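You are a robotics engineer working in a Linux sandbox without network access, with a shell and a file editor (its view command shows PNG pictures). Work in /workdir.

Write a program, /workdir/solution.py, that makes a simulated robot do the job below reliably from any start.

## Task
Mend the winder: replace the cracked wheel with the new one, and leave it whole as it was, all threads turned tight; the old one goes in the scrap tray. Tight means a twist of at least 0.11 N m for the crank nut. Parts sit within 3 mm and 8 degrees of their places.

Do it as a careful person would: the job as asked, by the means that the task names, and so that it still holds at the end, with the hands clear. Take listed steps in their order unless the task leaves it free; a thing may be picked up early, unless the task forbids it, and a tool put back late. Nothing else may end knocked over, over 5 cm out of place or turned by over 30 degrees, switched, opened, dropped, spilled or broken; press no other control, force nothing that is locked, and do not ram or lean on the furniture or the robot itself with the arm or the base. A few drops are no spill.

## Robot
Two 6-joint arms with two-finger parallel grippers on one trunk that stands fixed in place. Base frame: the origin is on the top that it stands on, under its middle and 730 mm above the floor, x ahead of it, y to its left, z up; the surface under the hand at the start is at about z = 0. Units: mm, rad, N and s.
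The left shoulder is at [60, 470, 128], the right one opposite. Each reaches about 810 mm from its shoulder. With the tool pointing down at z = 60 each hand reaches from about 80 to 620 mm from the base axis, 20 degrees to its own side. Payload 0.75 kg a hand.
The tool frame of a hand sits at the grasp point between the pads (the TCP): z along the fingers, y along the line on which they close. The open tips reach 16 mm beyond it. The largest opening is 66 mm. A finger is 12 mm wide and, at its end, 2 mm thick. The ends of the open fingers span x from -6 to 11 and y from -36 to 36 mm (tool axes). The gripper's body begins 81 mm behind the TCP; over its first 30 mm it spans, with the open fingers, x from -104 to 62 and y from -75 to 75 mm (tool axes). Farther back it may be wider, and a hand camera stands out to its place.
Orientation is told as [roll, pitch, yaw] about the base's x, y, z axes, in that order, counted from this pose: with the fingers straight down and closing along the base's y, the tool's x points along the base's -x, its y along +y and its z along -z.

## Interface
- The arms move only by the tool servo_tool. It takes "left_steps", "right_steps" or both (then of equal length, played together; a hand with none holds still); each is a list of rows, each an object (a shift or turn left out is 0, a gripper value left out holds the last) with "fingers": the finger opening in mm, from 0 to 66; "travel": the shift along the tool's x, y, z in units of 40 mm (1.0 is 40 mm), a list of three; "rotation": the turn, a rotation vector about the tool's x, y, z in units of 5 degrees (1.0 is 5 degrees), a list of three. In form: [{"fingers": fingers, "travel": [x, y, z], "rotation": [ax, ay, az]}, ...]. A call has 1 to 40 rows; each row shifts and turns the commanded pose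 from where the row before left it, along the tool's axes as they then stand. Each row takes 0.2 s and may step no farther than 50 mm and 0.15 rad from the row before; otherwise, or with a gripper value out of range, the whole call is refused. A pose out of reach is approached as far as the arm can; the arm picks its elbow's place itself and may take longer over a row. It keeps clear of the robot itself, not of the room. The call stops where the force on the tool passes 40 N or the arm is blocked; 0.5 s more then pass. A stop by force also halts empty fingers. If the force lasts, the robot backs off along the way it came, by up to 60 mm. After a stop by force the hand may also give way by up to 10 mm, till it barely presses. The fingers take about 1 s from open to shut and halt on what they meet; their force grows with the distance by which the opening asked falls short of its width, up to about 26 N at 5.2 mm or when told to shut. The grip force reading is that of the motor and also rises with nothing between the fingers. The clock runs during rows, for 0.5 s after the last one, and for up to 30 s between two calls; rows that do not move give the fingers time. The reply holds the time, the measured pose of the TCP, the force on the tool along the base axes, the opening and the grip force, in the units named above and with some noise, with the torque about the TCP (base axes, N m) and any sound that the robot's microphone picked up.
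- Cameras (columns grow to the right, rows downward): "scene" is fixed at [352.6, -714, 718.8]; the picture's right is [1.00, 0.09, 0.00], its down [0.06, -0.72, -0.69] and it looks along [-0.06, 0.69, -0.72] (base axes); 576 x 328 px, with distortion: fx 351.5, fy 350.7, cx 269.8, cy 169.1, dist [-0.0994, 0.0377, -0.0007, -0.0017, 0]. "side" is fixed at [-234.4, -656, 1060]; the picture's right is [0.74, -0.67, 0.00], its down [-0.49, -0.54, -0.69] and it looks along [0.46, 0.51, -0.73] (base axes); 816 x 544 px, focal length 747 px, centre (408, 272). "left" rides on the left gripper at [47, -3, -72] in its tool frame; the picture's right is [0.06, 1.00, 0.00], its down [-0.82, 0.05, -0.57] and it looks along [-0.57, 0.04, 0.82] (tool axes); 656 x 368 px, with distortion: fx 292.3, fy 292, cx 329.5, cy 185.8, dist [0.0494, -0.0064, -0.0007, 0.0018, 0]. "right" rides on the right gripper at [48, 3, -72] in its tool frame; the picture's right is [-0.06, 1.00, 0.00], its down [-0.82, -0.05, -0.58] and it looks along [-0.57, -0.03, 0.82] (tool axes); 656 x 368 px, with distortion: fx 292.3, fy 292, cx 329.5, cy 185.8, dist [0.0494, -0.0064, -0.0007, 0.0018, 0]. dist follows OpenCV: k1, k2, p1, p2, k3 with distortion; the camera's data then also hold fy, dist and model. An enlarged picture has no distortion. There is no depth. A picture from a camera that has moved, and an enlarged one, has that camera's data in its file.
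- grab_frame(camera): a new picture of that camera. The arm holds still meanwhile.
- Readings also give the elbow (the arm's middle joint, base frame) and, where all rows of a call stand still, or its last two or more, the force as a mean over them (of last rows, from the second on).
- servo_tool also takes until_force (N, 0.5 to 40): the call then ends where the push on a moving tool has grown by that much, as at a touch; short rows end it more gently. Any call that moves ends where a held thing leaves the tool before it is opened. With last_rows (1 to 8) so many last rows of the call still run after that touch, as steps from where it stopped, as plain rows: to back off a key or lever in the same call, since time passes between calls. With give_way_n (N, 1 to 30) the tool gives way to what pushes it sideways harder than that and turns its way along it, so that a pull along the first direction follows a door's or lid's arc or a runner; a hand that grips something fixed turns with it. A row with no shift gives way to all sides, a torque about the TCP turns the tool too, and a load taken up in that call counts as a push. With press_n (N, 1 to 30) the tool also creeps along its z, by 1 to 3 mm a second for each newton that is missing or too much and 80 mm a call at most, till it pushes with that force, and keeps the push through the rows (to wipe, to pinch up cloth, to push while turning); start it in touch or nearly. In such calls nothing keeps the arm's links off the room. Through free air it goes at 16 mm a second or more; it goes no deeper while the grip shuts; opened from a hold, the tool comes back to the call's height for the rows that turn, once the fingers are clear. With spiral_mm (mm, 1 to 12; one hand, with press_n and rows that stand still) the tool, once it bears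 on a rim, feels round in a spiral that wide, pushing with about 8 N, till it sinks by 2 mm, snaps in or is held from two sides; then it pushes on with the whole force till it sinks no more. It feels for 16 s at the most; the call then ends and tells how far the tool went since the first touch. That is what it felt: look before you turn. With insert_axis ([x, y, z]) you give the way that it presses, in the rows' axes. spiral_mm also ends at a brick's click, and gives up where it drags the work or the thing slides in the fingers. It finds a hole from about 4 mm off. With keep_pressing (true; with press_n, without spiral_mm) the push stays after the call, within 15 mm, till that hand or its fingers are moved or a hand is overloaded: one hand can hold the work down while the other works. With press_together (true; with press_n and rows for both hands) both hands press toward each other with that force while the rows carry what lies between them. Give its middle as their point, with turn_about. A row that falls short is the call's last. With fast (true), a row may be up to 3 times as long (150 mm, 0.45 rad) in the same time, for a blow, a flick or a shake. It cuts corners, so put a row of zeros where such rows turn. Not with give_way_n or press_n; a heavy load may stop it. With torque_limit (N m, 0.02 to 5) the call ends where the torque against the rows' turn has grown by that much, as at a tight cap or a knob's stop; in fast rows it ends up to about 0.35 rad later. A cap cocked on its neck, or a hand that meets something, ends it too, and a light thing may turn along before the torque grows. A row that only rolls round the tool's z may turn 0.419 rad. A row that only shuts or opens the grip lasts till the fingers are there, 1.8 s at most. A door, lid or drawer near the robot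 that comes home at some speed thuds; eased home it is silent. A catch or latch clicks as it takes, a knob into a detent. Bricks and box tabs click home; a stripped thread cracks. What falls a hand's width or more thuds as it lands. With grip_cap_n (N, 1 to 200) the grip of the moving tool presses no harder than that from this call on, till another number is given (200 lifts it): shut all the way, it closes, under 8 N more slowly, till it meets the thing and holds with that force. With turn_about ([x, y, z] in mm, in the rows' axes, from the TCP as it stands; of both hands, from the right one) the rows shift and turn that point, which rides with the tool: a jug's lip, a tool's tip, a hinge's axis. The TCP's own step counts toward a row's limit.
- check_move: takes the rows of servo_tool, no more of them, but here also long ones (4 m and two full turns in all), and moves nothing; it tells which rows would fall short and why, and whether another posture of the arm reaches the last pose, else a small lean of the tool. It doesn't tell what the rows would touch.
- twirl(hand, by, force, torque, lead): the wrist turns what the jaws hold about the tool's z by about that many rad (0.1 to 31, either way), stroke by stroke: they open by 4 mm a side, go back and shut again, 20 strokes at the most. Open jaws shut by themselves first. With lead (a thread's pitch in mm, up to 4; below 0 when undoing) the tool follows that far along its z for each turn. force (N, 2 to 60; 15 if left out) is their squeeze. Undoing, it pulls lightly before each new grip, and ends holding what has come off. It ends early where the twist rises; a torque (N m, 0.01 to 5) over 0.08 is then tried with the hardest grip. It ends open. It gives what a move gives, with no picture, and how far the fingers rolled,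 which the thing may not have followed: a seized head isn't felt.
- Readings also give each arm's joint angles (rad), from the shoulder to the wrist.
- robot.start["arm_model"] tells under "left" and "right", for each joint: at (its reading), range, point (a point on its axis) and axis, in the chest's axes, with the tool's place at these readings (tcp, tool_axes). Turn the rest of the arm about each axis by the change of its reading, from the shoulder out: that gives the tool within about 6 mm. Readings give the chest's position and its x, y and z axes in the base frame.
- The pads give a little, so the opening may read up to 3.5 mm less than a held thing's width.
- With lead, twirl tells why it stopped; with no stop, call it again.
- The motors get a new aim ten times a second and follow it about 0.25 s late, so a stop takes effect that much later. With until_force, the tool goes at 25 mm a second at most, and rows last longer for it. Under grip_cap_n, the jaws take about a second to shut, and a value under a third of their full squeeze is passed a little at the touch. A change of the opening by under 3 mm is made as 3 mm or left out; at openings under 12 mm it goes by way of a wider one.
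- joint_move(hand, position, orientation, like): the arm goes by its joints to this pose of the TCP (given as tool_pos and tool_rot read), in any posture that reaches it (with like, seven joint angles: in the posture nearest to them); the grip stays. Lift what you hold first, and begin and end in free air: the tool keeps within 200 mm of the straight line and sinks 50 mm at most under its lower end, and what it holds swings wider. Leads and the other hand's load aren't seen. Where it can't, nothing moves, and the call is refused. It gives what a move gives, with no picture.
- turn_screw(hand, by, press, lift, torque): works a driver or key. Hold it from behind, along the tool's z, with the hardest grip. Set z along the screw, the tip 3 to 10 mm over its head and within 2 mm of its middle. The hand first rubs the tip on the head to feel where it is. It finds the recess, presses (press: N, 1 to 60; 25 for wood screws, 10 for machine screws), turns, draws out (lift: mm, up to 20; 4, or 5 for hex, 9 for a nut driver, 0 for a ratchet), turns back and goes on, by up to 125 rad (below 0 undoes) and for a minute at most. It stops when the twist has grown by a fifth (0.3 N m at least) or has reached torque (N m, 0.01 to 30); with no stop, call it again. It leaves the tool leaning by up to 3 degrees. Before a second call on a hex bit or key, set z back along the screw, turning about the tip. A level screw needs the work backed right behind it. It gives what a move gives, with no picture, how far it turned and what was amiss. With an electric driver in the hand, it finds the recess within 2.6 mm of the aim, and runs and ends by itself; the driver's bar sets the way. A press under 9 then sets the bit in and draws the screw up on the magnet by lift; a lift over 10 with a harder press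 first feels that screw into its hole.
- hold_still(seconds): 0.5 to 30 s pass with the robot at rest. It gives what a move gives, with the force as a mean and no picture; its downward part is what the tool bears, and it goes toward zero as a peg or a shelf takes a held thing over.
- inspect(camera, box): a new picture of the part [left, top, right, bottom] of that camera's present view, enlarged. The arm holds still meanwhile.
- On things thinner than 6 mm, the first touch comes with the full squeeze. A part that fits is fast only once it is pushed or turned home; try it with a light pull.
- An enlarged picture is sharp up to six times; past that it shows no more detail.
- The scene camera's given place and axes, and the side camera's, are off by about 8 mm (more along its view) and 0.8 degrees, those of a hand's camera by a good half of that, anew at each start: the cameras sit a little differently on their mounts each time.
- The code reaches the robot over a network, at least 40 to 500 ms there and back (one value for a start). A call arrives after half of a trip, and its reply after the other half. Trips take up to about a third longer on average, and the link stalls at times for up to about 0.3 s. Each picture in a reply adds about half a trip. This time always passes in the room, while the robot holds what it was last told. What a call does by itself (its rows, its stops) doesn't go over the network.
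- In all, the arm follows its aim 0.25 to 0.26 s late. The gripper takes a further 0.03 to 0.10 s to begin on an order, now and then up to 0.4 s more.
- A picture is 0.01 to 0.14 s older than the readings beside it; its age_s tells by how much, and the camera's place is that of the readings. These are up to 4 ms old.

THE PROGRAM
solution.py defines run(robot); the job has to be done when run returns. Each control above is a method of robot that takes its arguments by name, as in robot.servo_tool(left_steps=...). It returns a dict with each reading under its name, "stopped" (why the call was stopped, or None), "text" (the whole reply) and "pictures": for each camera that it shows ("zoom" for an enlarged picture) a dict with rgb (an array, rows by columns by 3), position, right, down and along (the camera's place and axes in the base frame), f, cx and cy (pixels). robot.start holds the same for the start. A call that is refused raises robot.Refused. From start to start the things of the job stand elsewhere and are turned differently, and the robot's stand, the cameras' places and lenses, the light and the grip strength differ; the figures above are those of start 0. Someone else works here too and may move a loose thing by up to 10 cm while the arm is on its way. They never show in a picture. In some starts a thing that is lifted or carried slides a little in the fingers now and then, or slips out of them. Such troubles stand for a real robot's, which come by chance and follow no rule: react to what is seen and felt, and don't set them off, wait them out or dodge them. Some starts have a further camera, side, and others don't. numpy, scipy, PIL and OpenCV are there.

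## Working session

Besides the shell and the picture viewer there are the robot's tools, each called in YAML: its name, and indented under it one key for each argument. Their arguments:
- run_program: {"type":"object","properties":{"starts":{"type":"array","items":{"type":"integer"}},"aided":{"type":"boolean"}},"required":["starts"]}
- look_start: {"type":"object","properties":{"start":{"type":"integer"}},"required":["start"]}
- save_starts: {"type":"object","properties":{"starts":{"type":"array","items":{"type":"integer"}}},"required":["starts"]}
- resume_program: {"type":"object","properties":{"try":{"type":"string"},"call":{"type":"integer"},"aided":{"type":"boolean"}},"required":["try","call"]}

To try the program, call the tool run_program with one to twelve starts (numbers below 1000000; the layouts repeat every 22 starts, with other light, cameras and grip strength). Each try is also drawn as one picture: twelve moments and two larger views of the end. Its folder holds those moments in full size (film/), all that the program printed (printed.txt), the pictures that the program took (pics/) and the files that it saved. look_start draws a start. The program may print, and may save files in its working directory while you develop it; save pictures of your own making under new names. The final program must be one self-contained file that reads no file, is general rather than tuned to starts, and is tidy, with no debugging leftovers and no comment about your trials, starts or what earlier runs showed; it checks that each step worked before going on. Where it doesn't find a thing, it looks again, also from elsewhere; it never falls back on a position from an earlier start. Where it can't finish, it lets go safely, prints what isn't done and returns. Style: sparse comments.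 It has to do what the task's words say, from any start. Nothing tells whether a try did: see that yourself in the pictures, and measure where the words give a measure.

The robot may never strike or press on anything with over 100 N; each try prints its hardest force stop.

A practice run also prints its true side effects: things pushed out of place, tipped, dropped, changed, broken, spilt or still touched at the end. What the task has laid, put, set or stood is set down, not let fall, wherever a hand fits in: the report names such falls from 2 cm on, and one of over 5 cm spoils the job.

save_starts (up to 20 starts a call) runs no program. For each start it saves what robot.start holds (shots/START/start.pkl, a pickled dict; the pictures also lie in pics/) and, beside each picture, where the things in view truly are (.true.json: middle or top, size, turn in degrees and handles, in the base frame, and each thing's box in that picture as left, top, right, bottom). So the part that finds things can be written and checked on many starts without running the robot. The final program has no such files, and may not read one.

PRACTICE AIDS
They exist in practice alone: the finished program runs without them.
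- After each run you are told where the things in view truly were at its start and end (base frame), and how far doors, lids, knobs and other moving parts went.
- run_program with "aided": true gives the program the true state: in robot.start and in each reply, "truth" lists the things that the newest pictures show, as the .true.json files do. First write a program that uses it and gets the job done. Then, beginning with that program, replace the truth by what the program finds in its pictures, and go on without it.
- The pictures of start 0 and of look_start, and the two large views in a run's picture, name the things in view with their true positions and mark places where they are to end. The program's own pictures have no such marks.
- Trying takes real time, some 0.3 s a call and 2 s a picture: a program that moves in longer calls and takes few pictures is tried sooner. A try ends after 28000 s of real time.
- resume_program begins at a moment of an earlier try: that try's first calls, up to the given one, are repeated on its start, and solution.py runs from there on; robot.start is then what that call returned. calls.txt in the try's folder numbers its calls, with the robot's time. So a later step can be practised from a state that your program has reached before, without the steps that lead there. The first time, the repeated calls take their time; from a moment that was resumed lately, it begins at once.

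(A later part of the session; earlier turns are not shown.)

run_program:
  starts: [228,229,230,231,232,233,234,236,238,239,240,241]

```text
start 228: the program ran to its end; ended at 752 s after 381 calls; force stops 0; side effects: none; picture: runs/057_start228/film.png
truly, at the start (base frame, mm): new wheel middle [328.0, 229.0, 27.0], turned -108.0 degrees; crank middle [322.0, 62.0, 84.0], turned 90.0 degrees; crank nut middle [322.0, 40.0, 76.0], turned -90.0 degrees; cracked wheel middle [322.0, 40.0, 49.0], turned -90.0 degrees; scrap tray top [322.0, -260.0, 12.0], turned -90.0 degrees; winder base middle [322.0, -10.0, 87.0], turned -90.0 degrees; parts board middle [322.0, -10.0, 4.0], turned -90.0 degrees; scrap tray middle [322.0, -260.0, 23.0], turned -90.0 degrees; winder leaflet middle [570.0, -27.0, 133.0], turned -96.0 degrees
truly, at the end (base frame, mm): new wheel middle [321.0, 40.0, 49.0], turned -88.0 degrees; crank middle [320.0, 63.0, 84.0], turned 92.0 degrees; crank nut middle [321.0, 41.0, 76.0], turned -163.0 degrees; cracked wheel middle [313.0, -262.0, 31.0], turned -91.0 degrees; scrap tray top [322.0, -260.0, 12.0], turned -90.0 degrees; scrap tray middle [322.0, -260.0, 23.0], turned -90.0 degrees; thread reel middle [227.0, -590.0, 21.0], turned -90.0 degrees; winder base middle [321.0, -9.0, 87.0], turned -90.0 degrees; parts board middle [322.0, -10.0, 4.0], turned -90.0 degrees
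[63] Could not take the nut off at this go: the nut slipped out of the fingers.
[97] Could not get back the part that fell at this go: the nut slipped out of the fingers.
[235] Could not fit the crank at this go: the crank slipped out of the fingers.
[381] The winder is mended.

start 229: the program ran to its end; ended at 499 s after 298 calls; force stops 0; side effects: none; picture: runs/057_start229/film.png
truly, at the start (base frame, mm): new wheel middle [383.0, 305.0, 27.0], turned -94.0 degrees; crank middle [372.0, 112.0, 84.0], turned 90.0 degrees; crank nut middle [372.0, 90.0, 76.0], turned -90.0 degrees; cracked wheel middle [372.0, 90.0, 49.0], turned -90.0 degrees; scrap tray top [372.0, -210.0, 12.0], turned -90.0 degrees; winder base middle [372.0, 40.0, 87.0], turned -90.0 degrees; scrap tray middle [372.0, -210.0, 23.0], turned -90.0 degrees; parts board middle [372.0, 40.0, 4.0], turned -90.0 degrees; winder leaflet middle [610.0, 29.0, 133.0], turned -91.0 degrees
truly, at the end (base frame, mm): new wheel middle [371.0, 90.0, 49.0], turned -91.0 degrees; crank middle [371.0, 113.0, 84.0], turned 89.0 degrees; crank nut middle [371.0, 90.0, 76.0], turned 168.0 degrees; cracked wheel middle [380.0, -210.0, 31.0], turned -135.0 degrees; scrap tray top [372.0, -210.0, 12.0], turned -90.0 degrees; scrap tray middle [372.0, -210.0, 23.0], turned -90.0 degrees; thread reel middle [277.0, -540.0, 21.0], turned -90.0 degrees; parts board middle [372.0, 40.0, 4.0], turned -90.0 degrees; winder base middle [371.0, 40.0, 87.0], turned -90.0 degrees
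[298] The winder is mended.

start 230: the program ran to its end; ended at 450 s after 288 calls; force stops 0; side effects: none; picture: runs/057_start230/film.png
truly, at the start (base frame, mm): new wheel middle [298.0, 229.0, 27.0], turned -103.0 degrees; crank middle [322.0, 62.0, 84.0], turned 90.0 degrees; crank nut middle [322.0, 40.0, 76.0], turned -90.0 degrees; cracked wheel middle [322.0, 40.0, 49.0], turned -90.0 degrees; scrap tray top [322.0, -260.0, 12.0], turned -90.0 degrees; winder base middle [322.0, -10.0, 87.0], turned -90.0 degrees; parts board middle [322.0, -10.0, 4.0], turned -90.0 degrees; scrap tray middle [322.0, -260.0, 23.0], turned -90.0 degrees; winder leaflet middle [571.0, 33.0, 133.0], turned -94.0 degrees
truly, at the end (base frame, mm): new wheel middle [322.0, 40.0, 49.0], turned -91.0 degrees; crank middle [323.0, 62.0, 84.0], turned 89.0 degrees; crank nut middle [322.0, 40.0, 76.0], turned 166.0 degrees; cracked wheel middle [332.0, -259.0, 31.0], turned -90.0 degrees; scrap tray top [322.0, -260.0, 12.0], turned -90.0 degrees; scrap tray middle [322.0, -260.0, 23.0], turned -90.0 degrees; winder base middle [322.0, -10.0, 87.0], turned -90.0 degrees; parts board middle [322.0, -10.0, 4.0], turned -90.0 degrees
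[288] The winder is mended.

start 231: the program ran to its end; ended at 464 s after 289 calls; force stops 0; side effects: none; picture: runs/057_start231/film.png
truly, at the start (base frame, mm): new wheel middle [328.0, 247.0, 27.0], turned 178.0 degrees; crank middle [322.0, 62.0, 84.0], turned 90.0 degrees; crank nut middle [322.0, 40.0, 76.0], turned -90.0 degrees; cracked wheel middle [322.0, 40.0, 49.0], turned -90.0 degrees; scrap tray top [322.0, -260.0, 12.0], turned -90.0 degrees; winder base middle [322.0, -10.0, 87.0], turned -90.0 degrees; parts board middle [322.0, -10.0, 4.0], turned -90.0 degrees; scrap tray middle [322.0, -260.0, 23.0], turned -90.0 degrees; winder leaflet middle [576.0, -42.0, 133.0], turned -86.0 degrees
truly, at the end (base frame, mm): new wheel middle [321.0, 40.0, 49.0], turned -179.0 degrees; crank middle [321.0, 63.0, 84.0], turned 91.0 degrees; crank nut middle [321.0, 40.0, 76.0], turned -170.0 degrees; cracked wheel middle [323.0, -258.0, 31.0], turned -88.0 degrees; scrap tray top [322.0, -260.0, 12.0], turned -90.0 degrees; scrap tray middle [322.0, -260.0, 23.0], turned -90.0 degrees; thread reel middle [227.0, -590.0, 21.0], turned -90.0 degrees; winder base middle [321.0, -10.0, 87.0], turned -90.0 degrees; parts board middle [322.0, -10.0, 4.0], turned -90.0 degrees
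[289] The winder is mended.

start 232: the program ran to its end; ended at 681 s after 429 calls; force stops 0; side effects: none; picture: runs/057_start232/film.png
truly, at the start (base frame, mm): new wheel middle [376.0, 267.0, 27.0], turned 132.0 degrees; crank middle [372.0, 112.0, 84.0], turned 90.0 degrees; crank nut middle [372.0, 90.0, 76.0], turned -90.0 degrees; cracked wheel middle [372.0, 90.0, 49.0], turned -90.0 degrees; scrap tray top [372.0, -210.0, 12.0], turned -90.0 degrees; winder base middle [372.0, 40.0, 87.0], turned -90.0 degrees; parts board middle [372.0, 40.0, 4.0], turned -90.0 degrees; scrap tray middle [372.0, -210.0, 23.0], turned -90.0 degrees; winder leaflet middle [618.0, 52.0, 133.0], turned -89.0 degrees
truly, at the end (base frame, mm): new wheel middle [369.0, 91.0, 49.0], turned -179.0 degrees; crank middle [368.0, 114.0, 84.0], turned 91.0 degrees; crank nut middle [369.0, 91.0, 76.0], turned 176.0 degrees; cracked wheel middle [368.0, -210.0, 31.0], turned -133.0 degrees; scrap tray top [372.0, -210.0, 12.0], turned -90.0 degrees; scrap tray middle [372.0, -210.0, 23.0], turned -90.0 degrees; thread reel middle [277.0, -540.0, 21.0], turned -90.0 degrees; parts board middle [372.0, 40.0, 4.0], turned -90.0 degrees; winder base middle [370.0, 41.0, 87.0], turned -89.0 degrees
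[169] Could not fit the crank at this go: the crank slipped out of the fingers.
[199] Could not fit the crank at this go: the crank slipped out of the fingers.
[216] Could not get back the part that fell at this go: the crank slipped out of the fingers.
[429] The winder is mended.

start 233: the program ran to its end; ended at 487 s after 292 calls; force stops 0; side effects: none; picture: runs/057_start233/film.png
truly, at the start (base frame, mm): new wheel middle [423.0, 361.0, 27.0], turned 55.0 degrees; crank middle [372.0, 162.0, 84.0], turned 90.0 degrees; crank nut middle [372.0, 140.0, 76.0], turned -90.0 degrees; cracked wheel middle [372.0, 140.0, 49.0], turned -90.0 degrees; scrap tray top [372.0, -160.0, 12.0], turned -90.0 degrees; winder base middle [372.0, 90.0, 87.0], turned -90.0 degrees; parts board middle [372.0, 90.0, 4.0], turned -90.0 degrees; scrap tray middle [372.0, -160.0, 23.0], turned -90.0 degrees; winder leaflet middle [627.0, 80.0, 133.0], turned -91.0 degrees
truly, at the end (base frame, mm): new wheel middle [371.0, 140.0, 49.0], turned 90.0 degrees; crank middle [370.0, 163.0, 84.0], turned 90.0 degrees; crank nut middle [371.0, 141.0, 76.0], turned -165.0 degrees; cracked wheel middle [373.0, -156.0, 31.0], turned -136.0 degrees; scrap tray top [372.0, -160.0, 12.0], turned -90.0 degrees; thread reel middle [277.0, -490.0, 21.0], turned -90.0 degrees; scrap tray middle [372.0, -160.0, 23.0], turned -90.0 degrees; parts board middle [372.0, 90.0, 4.0], turned -90.0 degrees; winder base middle [371.0, 91.0, 87.0], turned -90.0 degrees
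[292] The winder is mended.

start 234: the program ran to its end; ended at 468 s after 282 calls; force stops 0; side effects: none; picture: runs/057_start234/film.png
truly, at the start (base frame, mm): new wheel middle [334.0, 318.0, 27.0], turned 135.0 degrees; crank middle [372.0, 162.0, 84.0], turned 90.0 degrees; crank nut middle [372.0, 140.0, 76.0], turned -90.0 degrees; cracked wheel middle [372.0, 140.0, 49.0], turned -90.0 degrees; scrap tray top [372.0, -160.0, 12.0], turned -90.0 degrees; winder base middle [372.0, 90.0, 87.0], turned -90.0 degrees; parts board middle [372.0, 90.0, 4.0], turned -90.0 degrees; scrap tray middle [372.0, -160.0, 23.0], turned -90.0 degrees; winder leaflet middle [604.0, 135.0, 133.0], turned -88.0 degrees
truly, at the end (base frame, mm): new wheel middle [372.0, 140.0, 49.0], turned 180.0 degrees; crank middle [372.0, 163.0, 84.0], turned 90.0 degrees; crank nut middle [372.0, 140.0, 76.0], turned -143.0 degrees; cracked wheel middle [376.0, -160.0, 31.0], turned -134.0 degrees; scrap tray top [372.0, -160.0, 12.0], turned -90.0 degrees; thread reel middle [277.0, -490.0, 21.0], turned -90.0 degrees; scrap tray middle [372.0, -160.0, 23.0], turned -90.0 degrees; parts board middle [372.0, 90.0, 4.0], turned -90.0 degrees; winder base middle [372.0, 90.0, 87.0], turned -90.0 degrees
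[282] The winder is mended.

start 236: the program ran to its end; ended at 531 s after 328 calls; force stops 0; side effects: none; picture: runs/057_start236/film.png
truly, at the start (base frame, mm): new wheel middle [381.0, 214.0, 27.0], turned -112.0 degrees; crank middle [322.0, 62.0, 84.0], turned 90.0 degrees; crank nut middle [322.0, 40.0, 76.0], turned -90.0 degrees; cracked wheel middle [322.0, 40.0, 49.0], turned -90.0 degrees; scrap tray top [322.0, -260.0, 12.0], turned -90.0 degrees; winder base middle [322.0, -10.0, 87.0], turned -90.0 degrees; parts board middle [322.0, -10.0, 4.0], turned -90.0 degrees; scrap tray middle [322.0, -260.0, 23.0], turned -90.0 degrees; winder leaflet middle [586.0, -14.0, 133.0], turned -91.0 degrees
truly, at the end (base frame, mm): new wheel middle [320.0, 43.0, 49.0], turned 2.0 degrees; crank middle [319.0, 65.0, 84.0], turned 92.0 degrees; crank nut middle [320.0, 43.0, 76.0], turned 167.0 degrees; cracked wheel middle [324.0, -259.0, 31.0], turned -75.0 degrees; scrap tray top [322.0, -260.0, 12.0], turned -90.0 degrees; scrap tray middle [322.0, -260.0, 23.0], turned -90.0 degrees; thread reel middle [227.0, -590.0, 21.0], turned -90.0 degrees; winder base middle [320.0, -7.0, 87.0], turned -90.0 degrees; parts board middle [322.0, -10.0, 4.0], turned -90.0 degrees
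[109] Could not put the cracked wheel in the tray at this go: the cracked wheel slipped out of the fingers.
[328] The winder is mended.

start 238: the program ran to its end; ended at 481 s after 304 calls; force stops 0; side effects: none; picture: runs/057_start238/film.png
truly, at the start (base frame, mm): new wheel middle [366.0, 304.0, 27.0], turned -147.0 degrees; crank middle [322.0, 62.0, 84.0], turned 90.0 degrees; crank nut middle [322.0, 40.0, 76.0], turned -90.0 degrees; cracked wheel middle [322.0, 40.0, 49.0], turned -90.0 degrees; scrap tray top [322.0, -260.0, 12.0], turned -90.0 degrees; winder base middle [322.0, -10.0, 87.0], turned -90.0 degrees; parts board middle [322.0, -10.0, 4.0], turned -90.0 degrees; scrap tray middle [322.0, -260.0, 23.0], turned -90.0 degrees; winder leaflet middle [565.0, -47.0, 133.0], turned -91.0 degrees
truly, at the end (base frame, mm): new wheel middle [318.0, 42.0, 49.0], turned -88.0 degrees; crank middle [317.0, 65.0, 84.0], turned 92.0 degrees; crank nut middle [318.0, 42.0, 76.0], turned -177.0 degrees; cracked wheel middle [335.0, -257.0, 31.0], turned -89.0 degrees; scrap tray top [322.0, -260.0, 12.0], turned -90.0 degrees; scrap tray middle [322.0, -260.0, 23.0], turned -90.0 degrees; thread reel middle [227.0, -590.0, 21.0], turned -90.0 degrees; winder base middle [319.0, -8.0, 87.0], turned -89.0 degrees; parts board middle [322.0, -10.0, 4.0], turned -90.0 degrees
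[304] The winder is mended.

start 239: the program ran to its end; ended at 554 s after 303 calls; force stops 0; side effects: none; picture: runs/057_start239/film.png
truly, at the start (base frame, mm): new wheel middle [443.0, 328.0, 27.0], turned 21.0 degrees; crank middle [372.0, 162.0, 84.0], turned 90.0 degrees; crank nut middle [372.0, 140.0, 76.0], turned -90.0 degrees; cracked wheel middle [372.0, 140.0, 49.0], turned -90.0 degrees; scrap tray top [372.0, -160.0, 12.0], turned -90.0 degrees; winder base middle [372.0, 90.0, 87.0], turned -90.0 degrees; scrap tray middle [372.0, -160.0, 23.0], turned -90.0 degrees; parts board middle [372.0, 90.0, 4.0], turned -90.0 degrees; winder leaflet middle [632.0, 131.0, 133.0], turned -92.0 degrees
truly, at the end (base frame, mm): new wheel middle [369.0, 141.0, 49.0], turned -179.0 degrees; crank middle [369.0, 164.0, 84.0], turned 91.0 degrees; crank nut middle [369.0, 141.0, 76.0], turned 148.0 degrees; cracked wheel middle [377.0, -161.0, 31.0], turned -132.0 degrees; scrap tray top [372.0, -160.0, 12.0], turned -90.0 degrees; thread reel middle [277.0, -490.0, 21.0], turned -90.0 degrees; scrap tray middle [372.0, -160.0, 23.0], turned -90.0 degrees; winder base middle [370.0, 91.0, 87.0], turned -89.0 degrees; parts board middle [372.0, 90.0, 4.0], turned -90.0 degrees
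[111] Could not take the cracked wheel off at this go: the cracked wheel slipped out of the fingers.
[303] The winder is mended.

start 240: the program ran to its end; ended at 446 s after 276 calls; force stops 0; side effects: none; picture: runs/057_start240/film.png
truly, at the start (base frame, mm): new wheel middle [383.0, 332.0, 27.0], turned -24.0 degrees; crank middle [322.0, 112.0, 84.0], turned 90.0 degrees; crank nut middle [322.0, 90.0, 76.0], turned -90.0 degrees; cracked wheel middle [322.0, 90.0, 49.0], turned -90.0 degrees; scrap tray top [322.0, -210.0, 12.0], turned -90.0 degrees; winder base middle [322.0, 40.0, 87.0], turned -90.0 degrees; parts board middle [322.0, 40.0, 4.0], turned -90.0 degrees; winder leaflet middle [565.0, 12.0, 133.0], turned -91.0 degrees; scrap tray middle [322.0, -210.0, 23.0], turned -90.0 degrees
truly, at the end (base frame, mm): new wheel middle [322.0, 89.0, 49.0], turned 1.0 degrees; crank middle [322.0, 112.0, 84.0], turned 91.0 degrees; crank nut middle [323.0, 89.0, 76.0], turned 176.0 degrees; cracked wheel middle [325.0, -206.0, 31.0], turned -59.0 degrees; scrap tray top [322.0, -210.0, 12.0], turned -90.0 degrees; scrap tray middle [322.0, -210.0, 23.0], turned -90.0 degrees; thread reel middle [227.0, -540.0, 21.0], turned -90.0 degrees; parts board middle [322.0, 40.0, 4.0], turned -90.0 degrees; winder base middle [322.0, 39.0, 87.0], turned -90.0 degrees
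[276] The winder is mended.

start 241: the program ran to its end; ended at 461 s after 272 calls; force stops 0; side effects: none; picture: runs/057_start241/film.png
truly, at the start (base frame, mm): new wheel middle [379.0, 295.0, 27.0], turned -39.0 degrees; crank middle [372.0, 112.0, 84.0], turned 90.0 degrees; crank nut middle [372.0, 90.0, 76.0], turned -90.0 degrees; cracked wheel middle [372.0, 90.0, 49.0], turned -90.0 degrees; scrap tray top [372.0, -210.0, 12.0], turned -90.0 degrees; winder base middle [372.0, 40.0, 87.0], turned -90.0 degrees; scrap tray middle [372.0, -210.0, 23.0], turned -90.0 degrees; parts board middle [372.0, 40.0, 4.0], turned -90.0 degrees; winder leaflet middle [610.0, 92.0, 133.0], turned -91.0 degrees
truly, at the end (base frame, mm): new wheel middle [370.0, 92.0, 49.0], turned 1.0 degrees; crank middle [369.0, 114.0, 84.0], turned 91.0 degrees; crank nut middle [369.0, 92.0, 76.0], turned 178.0 degrees; cracked wheel middle [368.0, -211.0, 31.0], turned -132.0 degrees; scrap tray top [372.0, -210.0, 12.0], turned -90.0 degrees; scrap tray middle [372.0, -210.0, 23.0], turned -90.0 degrees; thread reel middle [277.0, -540.0, 21.0], turned -90.0 degrees; parts board middle [372.0, 40.0, 4.0], turned -90.0 degrees; winder base middle [370.0, 42.0, 87.0], turned -89.0 degrees
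[272] The winder is mended.
```

```bash
cd /workdir && ls && cat build.sh && wc -l src/*.py && diff -rq src src_v8; ls runs | tail -20
```

```text
__pycache__
build.sh
dev
pics
runs
sheet.py
shots
solution.py
src
src_v1
src_v2
src_v3
src_v4
src_v5
src_v6
src_v7
src_v8
start0
summ.py
#!/bin/bash
# build.sh [final | resumed-script]
cd /workdir
if [ "$1" = final ]; then cat src/[a-g]_*.py | grep -v '# dev$' > solution.py
elif [ -n "$1" ]; then cat src/[a-g]_*.py dev/wrap.py dev/state.py $1 > solution.py
else cat src/[a-g]_*.py dev/wrap.py > solution.py; fi
python3 -m py_compile solution.py && wc -l solution.py
  102 src/a_geo.py
  219 src/b_models.py
  388 src/c_vision.py
  306 src/d_arm.py
  179 src/e_world.py
  431 src/f_work.py
  477 src/g_job.py
 2102 total
051_start225
051_start226
051_start227
052_start227
053_start227
054_start214
055_start227
056_start212
057_start228
057_start229
057_start230
057_start231
057_start232
057_start233
057_start234
057_start236
057_start238
057_start239
057_start240
057_start241
```

```bash
cd /workdir && cat src/a_geo.py src/b_models.py
```

```text
"""Replace the cracked wheel of the ball winder.

Every part is located by laying a 3-D model on the edges in a hand camera's picture.
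Looks at the winder also calibrate the arms. Units: mm and rad; a pose is a 4 x 4 matrix.
"""
from collections import Counter
from dataclasses import dataclass
from itertools import accumulate

import cv2
import numpy as np
from scipy.optimize import linprog
from scipy.spatial.distance import cdist
from scipy.spatial.transform import Rotation


class Trouble(Exception):
    """A step did not work."""


# ---------------------------------------------------------------- geometry

EYE = np.eye(4)
DOWN = np.diag([-1.0, 1.0, -1.0])
QUARTER = np.pi / 2


def turn(vector):
    return cv2.Rodrigues(np.asarray(vector, float))[0]


def axis_angle(R):
    return Rotation.from_matrix(R).as_rotvec()


def pose(p=(0, 0, 0), R=EYE[:3, :3]):
    T = np.eye(4)
    T[:3, :3], T[:3, 3] = R, p
    return T


def flat(x=0, y=0, z=0, yaw=0):
    return pose((x, y, z), turn([0, 0, yaw]))


def inv(T):
    return pose(-T[:3, :3].T @ T[:3, 3], T[:3, :3].T)


def apply(T, points):
    return np.asarray(points, float) @ T[:3, :3].T + T[:3, 3]


def twist(d):
    return pose(d[:3], turn(d[3:]))


def between(A, B):
    D = inv(A) @ B
    return np.r_[D[:3, 3], axis_angle(D[:3, :3])]


def raised(T, height):
    return flat(z=height) @ T


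def heading(T):
    return np.arctan2(T[1, 0] - T[0, 1], T[0, 0] + T[1, 1])


def tilt(T):
    return np.arccos(np.clip(abs(T[2, 2]), 0, 1))


def wrap(angle, period=2 * np.pi):
    return (angle + period / 2) % period - period / 2


def spread(xy, z, tip, yaw):
    return np.diag(np.square([xy, xy, z, tip, tip, yaw]))


def grid(*lines):
    return np.stack(np.meshgrid(*lines), -1).reshape(-1, len(lines))


def cheapest(options, costs):
    """The option whose costs add up to the least; `costs` yields them one by one."""
    best, least = None, np.inf
    for option in options:
        for total in accumulate(costs(option)):
            if total >= least:
                break
        else:
            best, least = option, total
    return best


def unit(v):
    return v / (np.linalg.norm(v, axis=-1, keepdims=True) + 1e-12)


# ---------------------------------------------------------------- models of the things

# A tone is log(R/G), log(B/G) and the log of the brightness relative to the table.
PALETTE = {
    "table": (0, 0, 0), "board": (-0.4, 0, -0.8), "plate": (0.4, -0.3, -0.7),
    "red": (0.9, -0.08, -0.8), "yellow": (0.14, -0.48, -0.2), "wood": (0.18, -0.33, -0.15),
    "brass": (0.25, -0.95, -0.4), "dark": (0, 0, -1.3), "white": (0, 0, 0.1),
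    "drum": (0.04, -0.08, -0.2), "blue": (-0.35, 0.35, -0.8),
    "plate in glare": (0.17, -0.05, -0.4), "any ground": (-0.15, 0, -0.6), "any pale": (0.04, -0.13, -0.2),
}
COLOUR = {name: i for i, name in enumerate(PALETTE)}
TONES = np.array(list(PALETTE.values()), np.float32)
FAR, NEAR = -1, 1
BOARD_TOP, TRAY_FLOOR, HANDLE = 8, 12, 49.5
WHEEL_SEAT, CRANK_SEAT, BOSS_TOP, NUT_SEAT, THREAD_END, STUD_TOP = 30, 58, 68, 69, 75, 80


def ring(radius, count, x=0, y=0):
    angle = (np.arange(count) + 0.5) * 2 * np.pi / count
    outward = np.c_[np.cos(angle), np.sin(angle)]
    return outward * radius + [x, y], outward


def rectangle(half_width, y0, y1, counts, margin):
    corners = np.array([[-half_width, y0], [half_width, y0], [half_width, y1], [-half_width, y1]], float)
    points, outward = [], []
    for i in range(4):
        a, b = corners[i], corners[(i + 1) % 4]
        t = unit(b - a)
        points.append(np.linspace(a + margin * t, b - margin * t, counts[i % 2]))
        outward.append(np.tile([t[1], -t[0]], (counts[i % 2], 1)))
    return np.vstack(points), np.vstack(outward)


def edge_rows(points, outward, tangent, inside, outside=None, side=0, weight=1.0):
    rows = np.zeros((len(points), 13))
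    rows[:, :3], rows[:, 3:6], rows[:, 6:9] = points, outward, tangent
    rows[:, 9:] = COLOUR[inside], COLOUR.get(outside, -1), side, weight
    return rows


class Model:
    """Solids that tell what hides what, and the edges that are sought in pictures."""

    def __init__(self):
        self.solids, self.lines, self.rods = [], [], []

    def box(self, low, high, colour, at=EYE, is_round=False):
        low, high = np.array(low, float), np.array(high, float)
        self.solids.append((at @ pose((low + high) / 2), (high - low) / 2, is_round, COLOUR[colour]))

    def cylinder(self, radius, z0, z1, colour, at=EYE):
        self.box([-radius, -radius, z0], [radius, radius, z1], colour, at, True)

    def outline(self, shape, z, inside, outside=None, side=0, weight=1.0, at=EYE):
        points, outward = shape
        outward = np.c_[outward, np.zeros(len(points))] @ at[:3, :3].T
        points = apply(at, np.c_[points, np.full(len(points), z)])
        self.lines.append(edge_rows(points, outward, np.cross(at[:3, 2], outward), inside, outside, side, weight))

    def rod(self, r0, r1, z0, z1, colour, count, at=EYE):
        self.rods.append((r0, r1, z0, z1, colour, count, at))

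    def corners(self):
        return np.vstack([apply(at, grid([-1, 1], [-1, 1], [-1, 1]) * half) for at, half, _, _ in self.solids])

    def moved(self, T):
        m, R = Model(), T[:3, :3].T
        m.solids = [(T @ at, *rest) for at, *rest in self.solids]
        m.rods = [(*rest, T @ at) for *rest, at in self.rods]
        m.lines = [np.c_[apply(T, r[:, :3]), r[:, 3:6] @ R, r[:, 6:9] @ R, r[:, 9:]] for r in self.lines]
        return m

    def gaps(self, points):
        gaps = []
        for at, half, is_round, _ in self.solids:
            p = np.abs(apply(inv(at), points))
            if is_round:
                p = np.c_[np.hypot(p[:, 0], p[:, 1]), np.zeros(len(p)), p[:, 2]]
            gaps.append(np.linalg.norm(np.maximum(p - half, 0), axis=1))
        return np.array(gaps)

    def distance(self, points):
        return self.gaps(points).min(0)

    def skin(self, count=260):
        """Points spread evenly over the surface, with their normals and colours."""
        corners = self.corners()
        points = np.random.default_rng(0).uniform(corners.min(0) - 1, corners.max(0) + 1, (20000, 3))
        points = points[abs(self.distance(points) - 0.5) < 0.45][:count]
        normals = unit(np.array([self.distance(points + d) - self.distance(points - d) for d in np.eye(3) / 50]).T)
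        return points - normals / 2, normals, np.array([solid[3] for solid in self.solids])[self.gaps(points).argmin(0)]

    def edges(self, eye):
        rows = list(self.lines)
        for r0, r1, z0, z1, colour, count, at in self.rods:
            x, y, z = apply(inv(at), eye)
            cosine = (r0 + (r1 - r0) * (z - z0) / (z1 - z0)) / (np.hypot(x, y) + 1e-9)
            for sign in (1, -1):
                angle = np.arctan2(y, x) + sign * np.arccos(np.clip(cosine, -1, 1))
                out = np.array([np.cos(angle), np.sin(angle), 0])
                a, b = apply(at, [out * r0 + [0, 0, z0], out * r1 + [0, 0, z1]])
                rows.append(edge_rows(np.linspace(a, b, count), at[:3, :3] @ out, unit(b - a), colour,
                                      weight=float(abs(cosine) < 0.7)))
        return np.vstack(rows)


def board_model():
    """The parts board, and the space behind it that the leaflet or the wall may take up."""
    m = Model()
    m.box([-110, -440, 0], [110, 340, 8], "board")
    m.box([0, -700, 0], [150, 600, 330], "white", pose((130, 0, 0), turn([0, 0.63, 0])))
    return m


def winder_model(wheel=None):
    """The origin is on the table under the axle; the spindle stands toward -y."""
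    m = Model()
    m.box([-65, -175, 12], [65, 75, 25], "plate")
    plate = rectangle(65, -175, 75, (26, 50), 4)
    m.outline(plate, 25, "plate", side=FAR)
    m.outline(plate, 13.8, "plate", side=NEAR, weight=0.3)
    for x in (-53.1, 53.1):
        for y in (-163, 63.1):
            m.outline(ring(3.85, 12, x, y), 27.2, "white", "plate")
    drum = pose((0, -91.6, 0))
    m.cylinder(36, 26, 44.4, "drum", drum)
    m.cylinder(15, 44, 76, "drum", drum)
    m.outline(ring(36, 60), 44.4, "drum", side=FAR, at=drum)
    spindle = pose((0, -101.9, 81.2), turn([0.52, 0, 0]))
    m.cylinder(41.8, -3, 1, "red", spindle)
    m.cylinder(19, 0, 89, "red", spindle)
    m.outline(ring(41.8, 60), -1, "red", at=spindle)
    m.rod(20.7, 17.05, 11, 84, "red", 14, spindle)
    m.cylinder(3.5, 26, STUD_TOP, "drum")
    m.cylinder(5, 26, 150, "drum", pose((38, -157, 0)))
    if wheel:
        wheel_model(wheel, m, flat(z=WHEEL_SEAT))
    else:
        m.cylinder(16, 26, WHEEL_SEAT, "white")
        m.outline(ring(16, 48), WHEEL_SEAT, "white", "plate in glare", side=FAR)
        m.outline(ring(16, 48), WHEEL_SEAT, "white", "plate in glare", side=NEAR, weight=0.3)
        m.outline(ring(2.1, 16), STUD_TOP, "white", "plate in glare")
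    return m


def wheel_model(colour, m=None, at=EYE):
    m = m or Model()
    m.cylinder(55, 0.5, 10.5, "dark", at)
    m.cylinder(51.1, 0, 12, colour, at)
    m.cylinder(20, 12, 28, colour, at)
    m.box([-9, -9, 28], [9, 9, 38], colour, at)
    m.outline(ring(51.1, 96), 12, "any pale", "dark", at=at)
    m.outline(ring(55, 64), 10.2, "dark", side=FAR, weight=0.3, at=at)
    if at is EYE:
        m.outline(ring(4.2, 24), 38, colour, colour)
    return m


def crank_model():
    """The origin is under the middle of the square hole; the handle stands toward +y."""
    m = Model()
    for x0, y0, x1, y1 in ((-16, -17, 16, -9.5), (-16, 9.5, 16, 60), (-16, -10, -9.5, 10), (9.5, -10, 16, 10)):
        m.box([x0, y0, 0], [x1, y1, 10], "wood")
    points, outward = rectangle(9.5, -9.5, 9.5, (10, 10), 1.5)
    for shape in (rectangle(16, -17, 60, (14, 30), 2), (points, -outward)):
        m.outline(shape, 9.7, "wood", side=FAR)
        m.outline(shape, 0.3, "wood", side=NEAR)
    handle = pose((0, HANDLE, 0))
    m.cylinder(8.6, 10, 52, "plate", handle)
    m.rod(8.6, 8.6, 18, 42, "plate", 10, handle)
    return m


def nut_model(top=True, underside=False):
    """The underside has a collar."""
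    m = Model()
    m.cylinder(12.3, 3, 14, "brass")
    m.cylinder(8.5, 0, 3, "brass")
    upper, lower = [(12.05, 64, 14, 1), (4, 32, 14, 1)], [(12.05, 64, 3, 1), (8.9, 24, 0, 0.2), (4, 32, 0, 1)]
    for radius, count, z, weight in upper * top + lower * underside:
        m.outline(ring(radius, count), z, "brass", "brass", weight=weight)
    if top and underside:
        m.rod(12.8, 12.8, 5, 12, "brass", 6)
    return m


def tray_model():
    m = Model()
    m.box([-79, -79, 0], [79, 79, TRAY_FLOOR - BOARD_TOP], "blue")
    for side in range(4):
        m.box([76, -79, 0], [79, 79, 29], "blue", flat(yaw=side * QUARTER))
    return m


def finger_model(gap):
    m = Model()
    for sign in (1, -1):
        for a, b, outward, count in (((6.5, 0, 16), (-0.2, 0, 16), (0, -1, 0), 10),
                                     ((8.47, 2.28, 14.2), (13.85, 15.29, -14), (1, 0, 0), 20),
                                     ((-2.32, 0.15, 14.2), (-12.38, 2.89, -14), (0, -1, 0), 20)):
            a, b = (np.add([a, b], [0, gap / 2, 0])) * [1, sign, 1]
            m.lines.append(edge_rows(np.linspace(a, b, count), np.multiply(outward, [1, sign, 1]),
                                     unit(b - a), "dark", "any ground"))
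    return m


FINGER_OUTLINE = np.array([(8.1, 0, 16), (8.1, 1.5, 16), (14.8, 17.6, -19), (15.5, 110, -19),
                           (-40, 110, -60), (-29, 7, -60), (-1.7, 0, 16)])


def hand_points(gap):
    finger = np.array([(-2, 1, 15), (7, 1, 15), (-8, 2, 0), (11, 9, 0), (-14, 3, -19), (15, 18, -19),
                       (-28, 8, -55), (20, 35, -55)]) + [0, gap / 2, 0]
    body = grid(np.linspace(-104, 62, 9), np.linspace(-75, 75, 8), [-81, -111])
    camera, wrist = grid([40, 68], [-22, 0, 22], [-62]), grid([-35, 35], [-35, 35], [-160, -230])
    return np.vstack([finger, finger * [1, -1, 1], body, camera, wrist])
```

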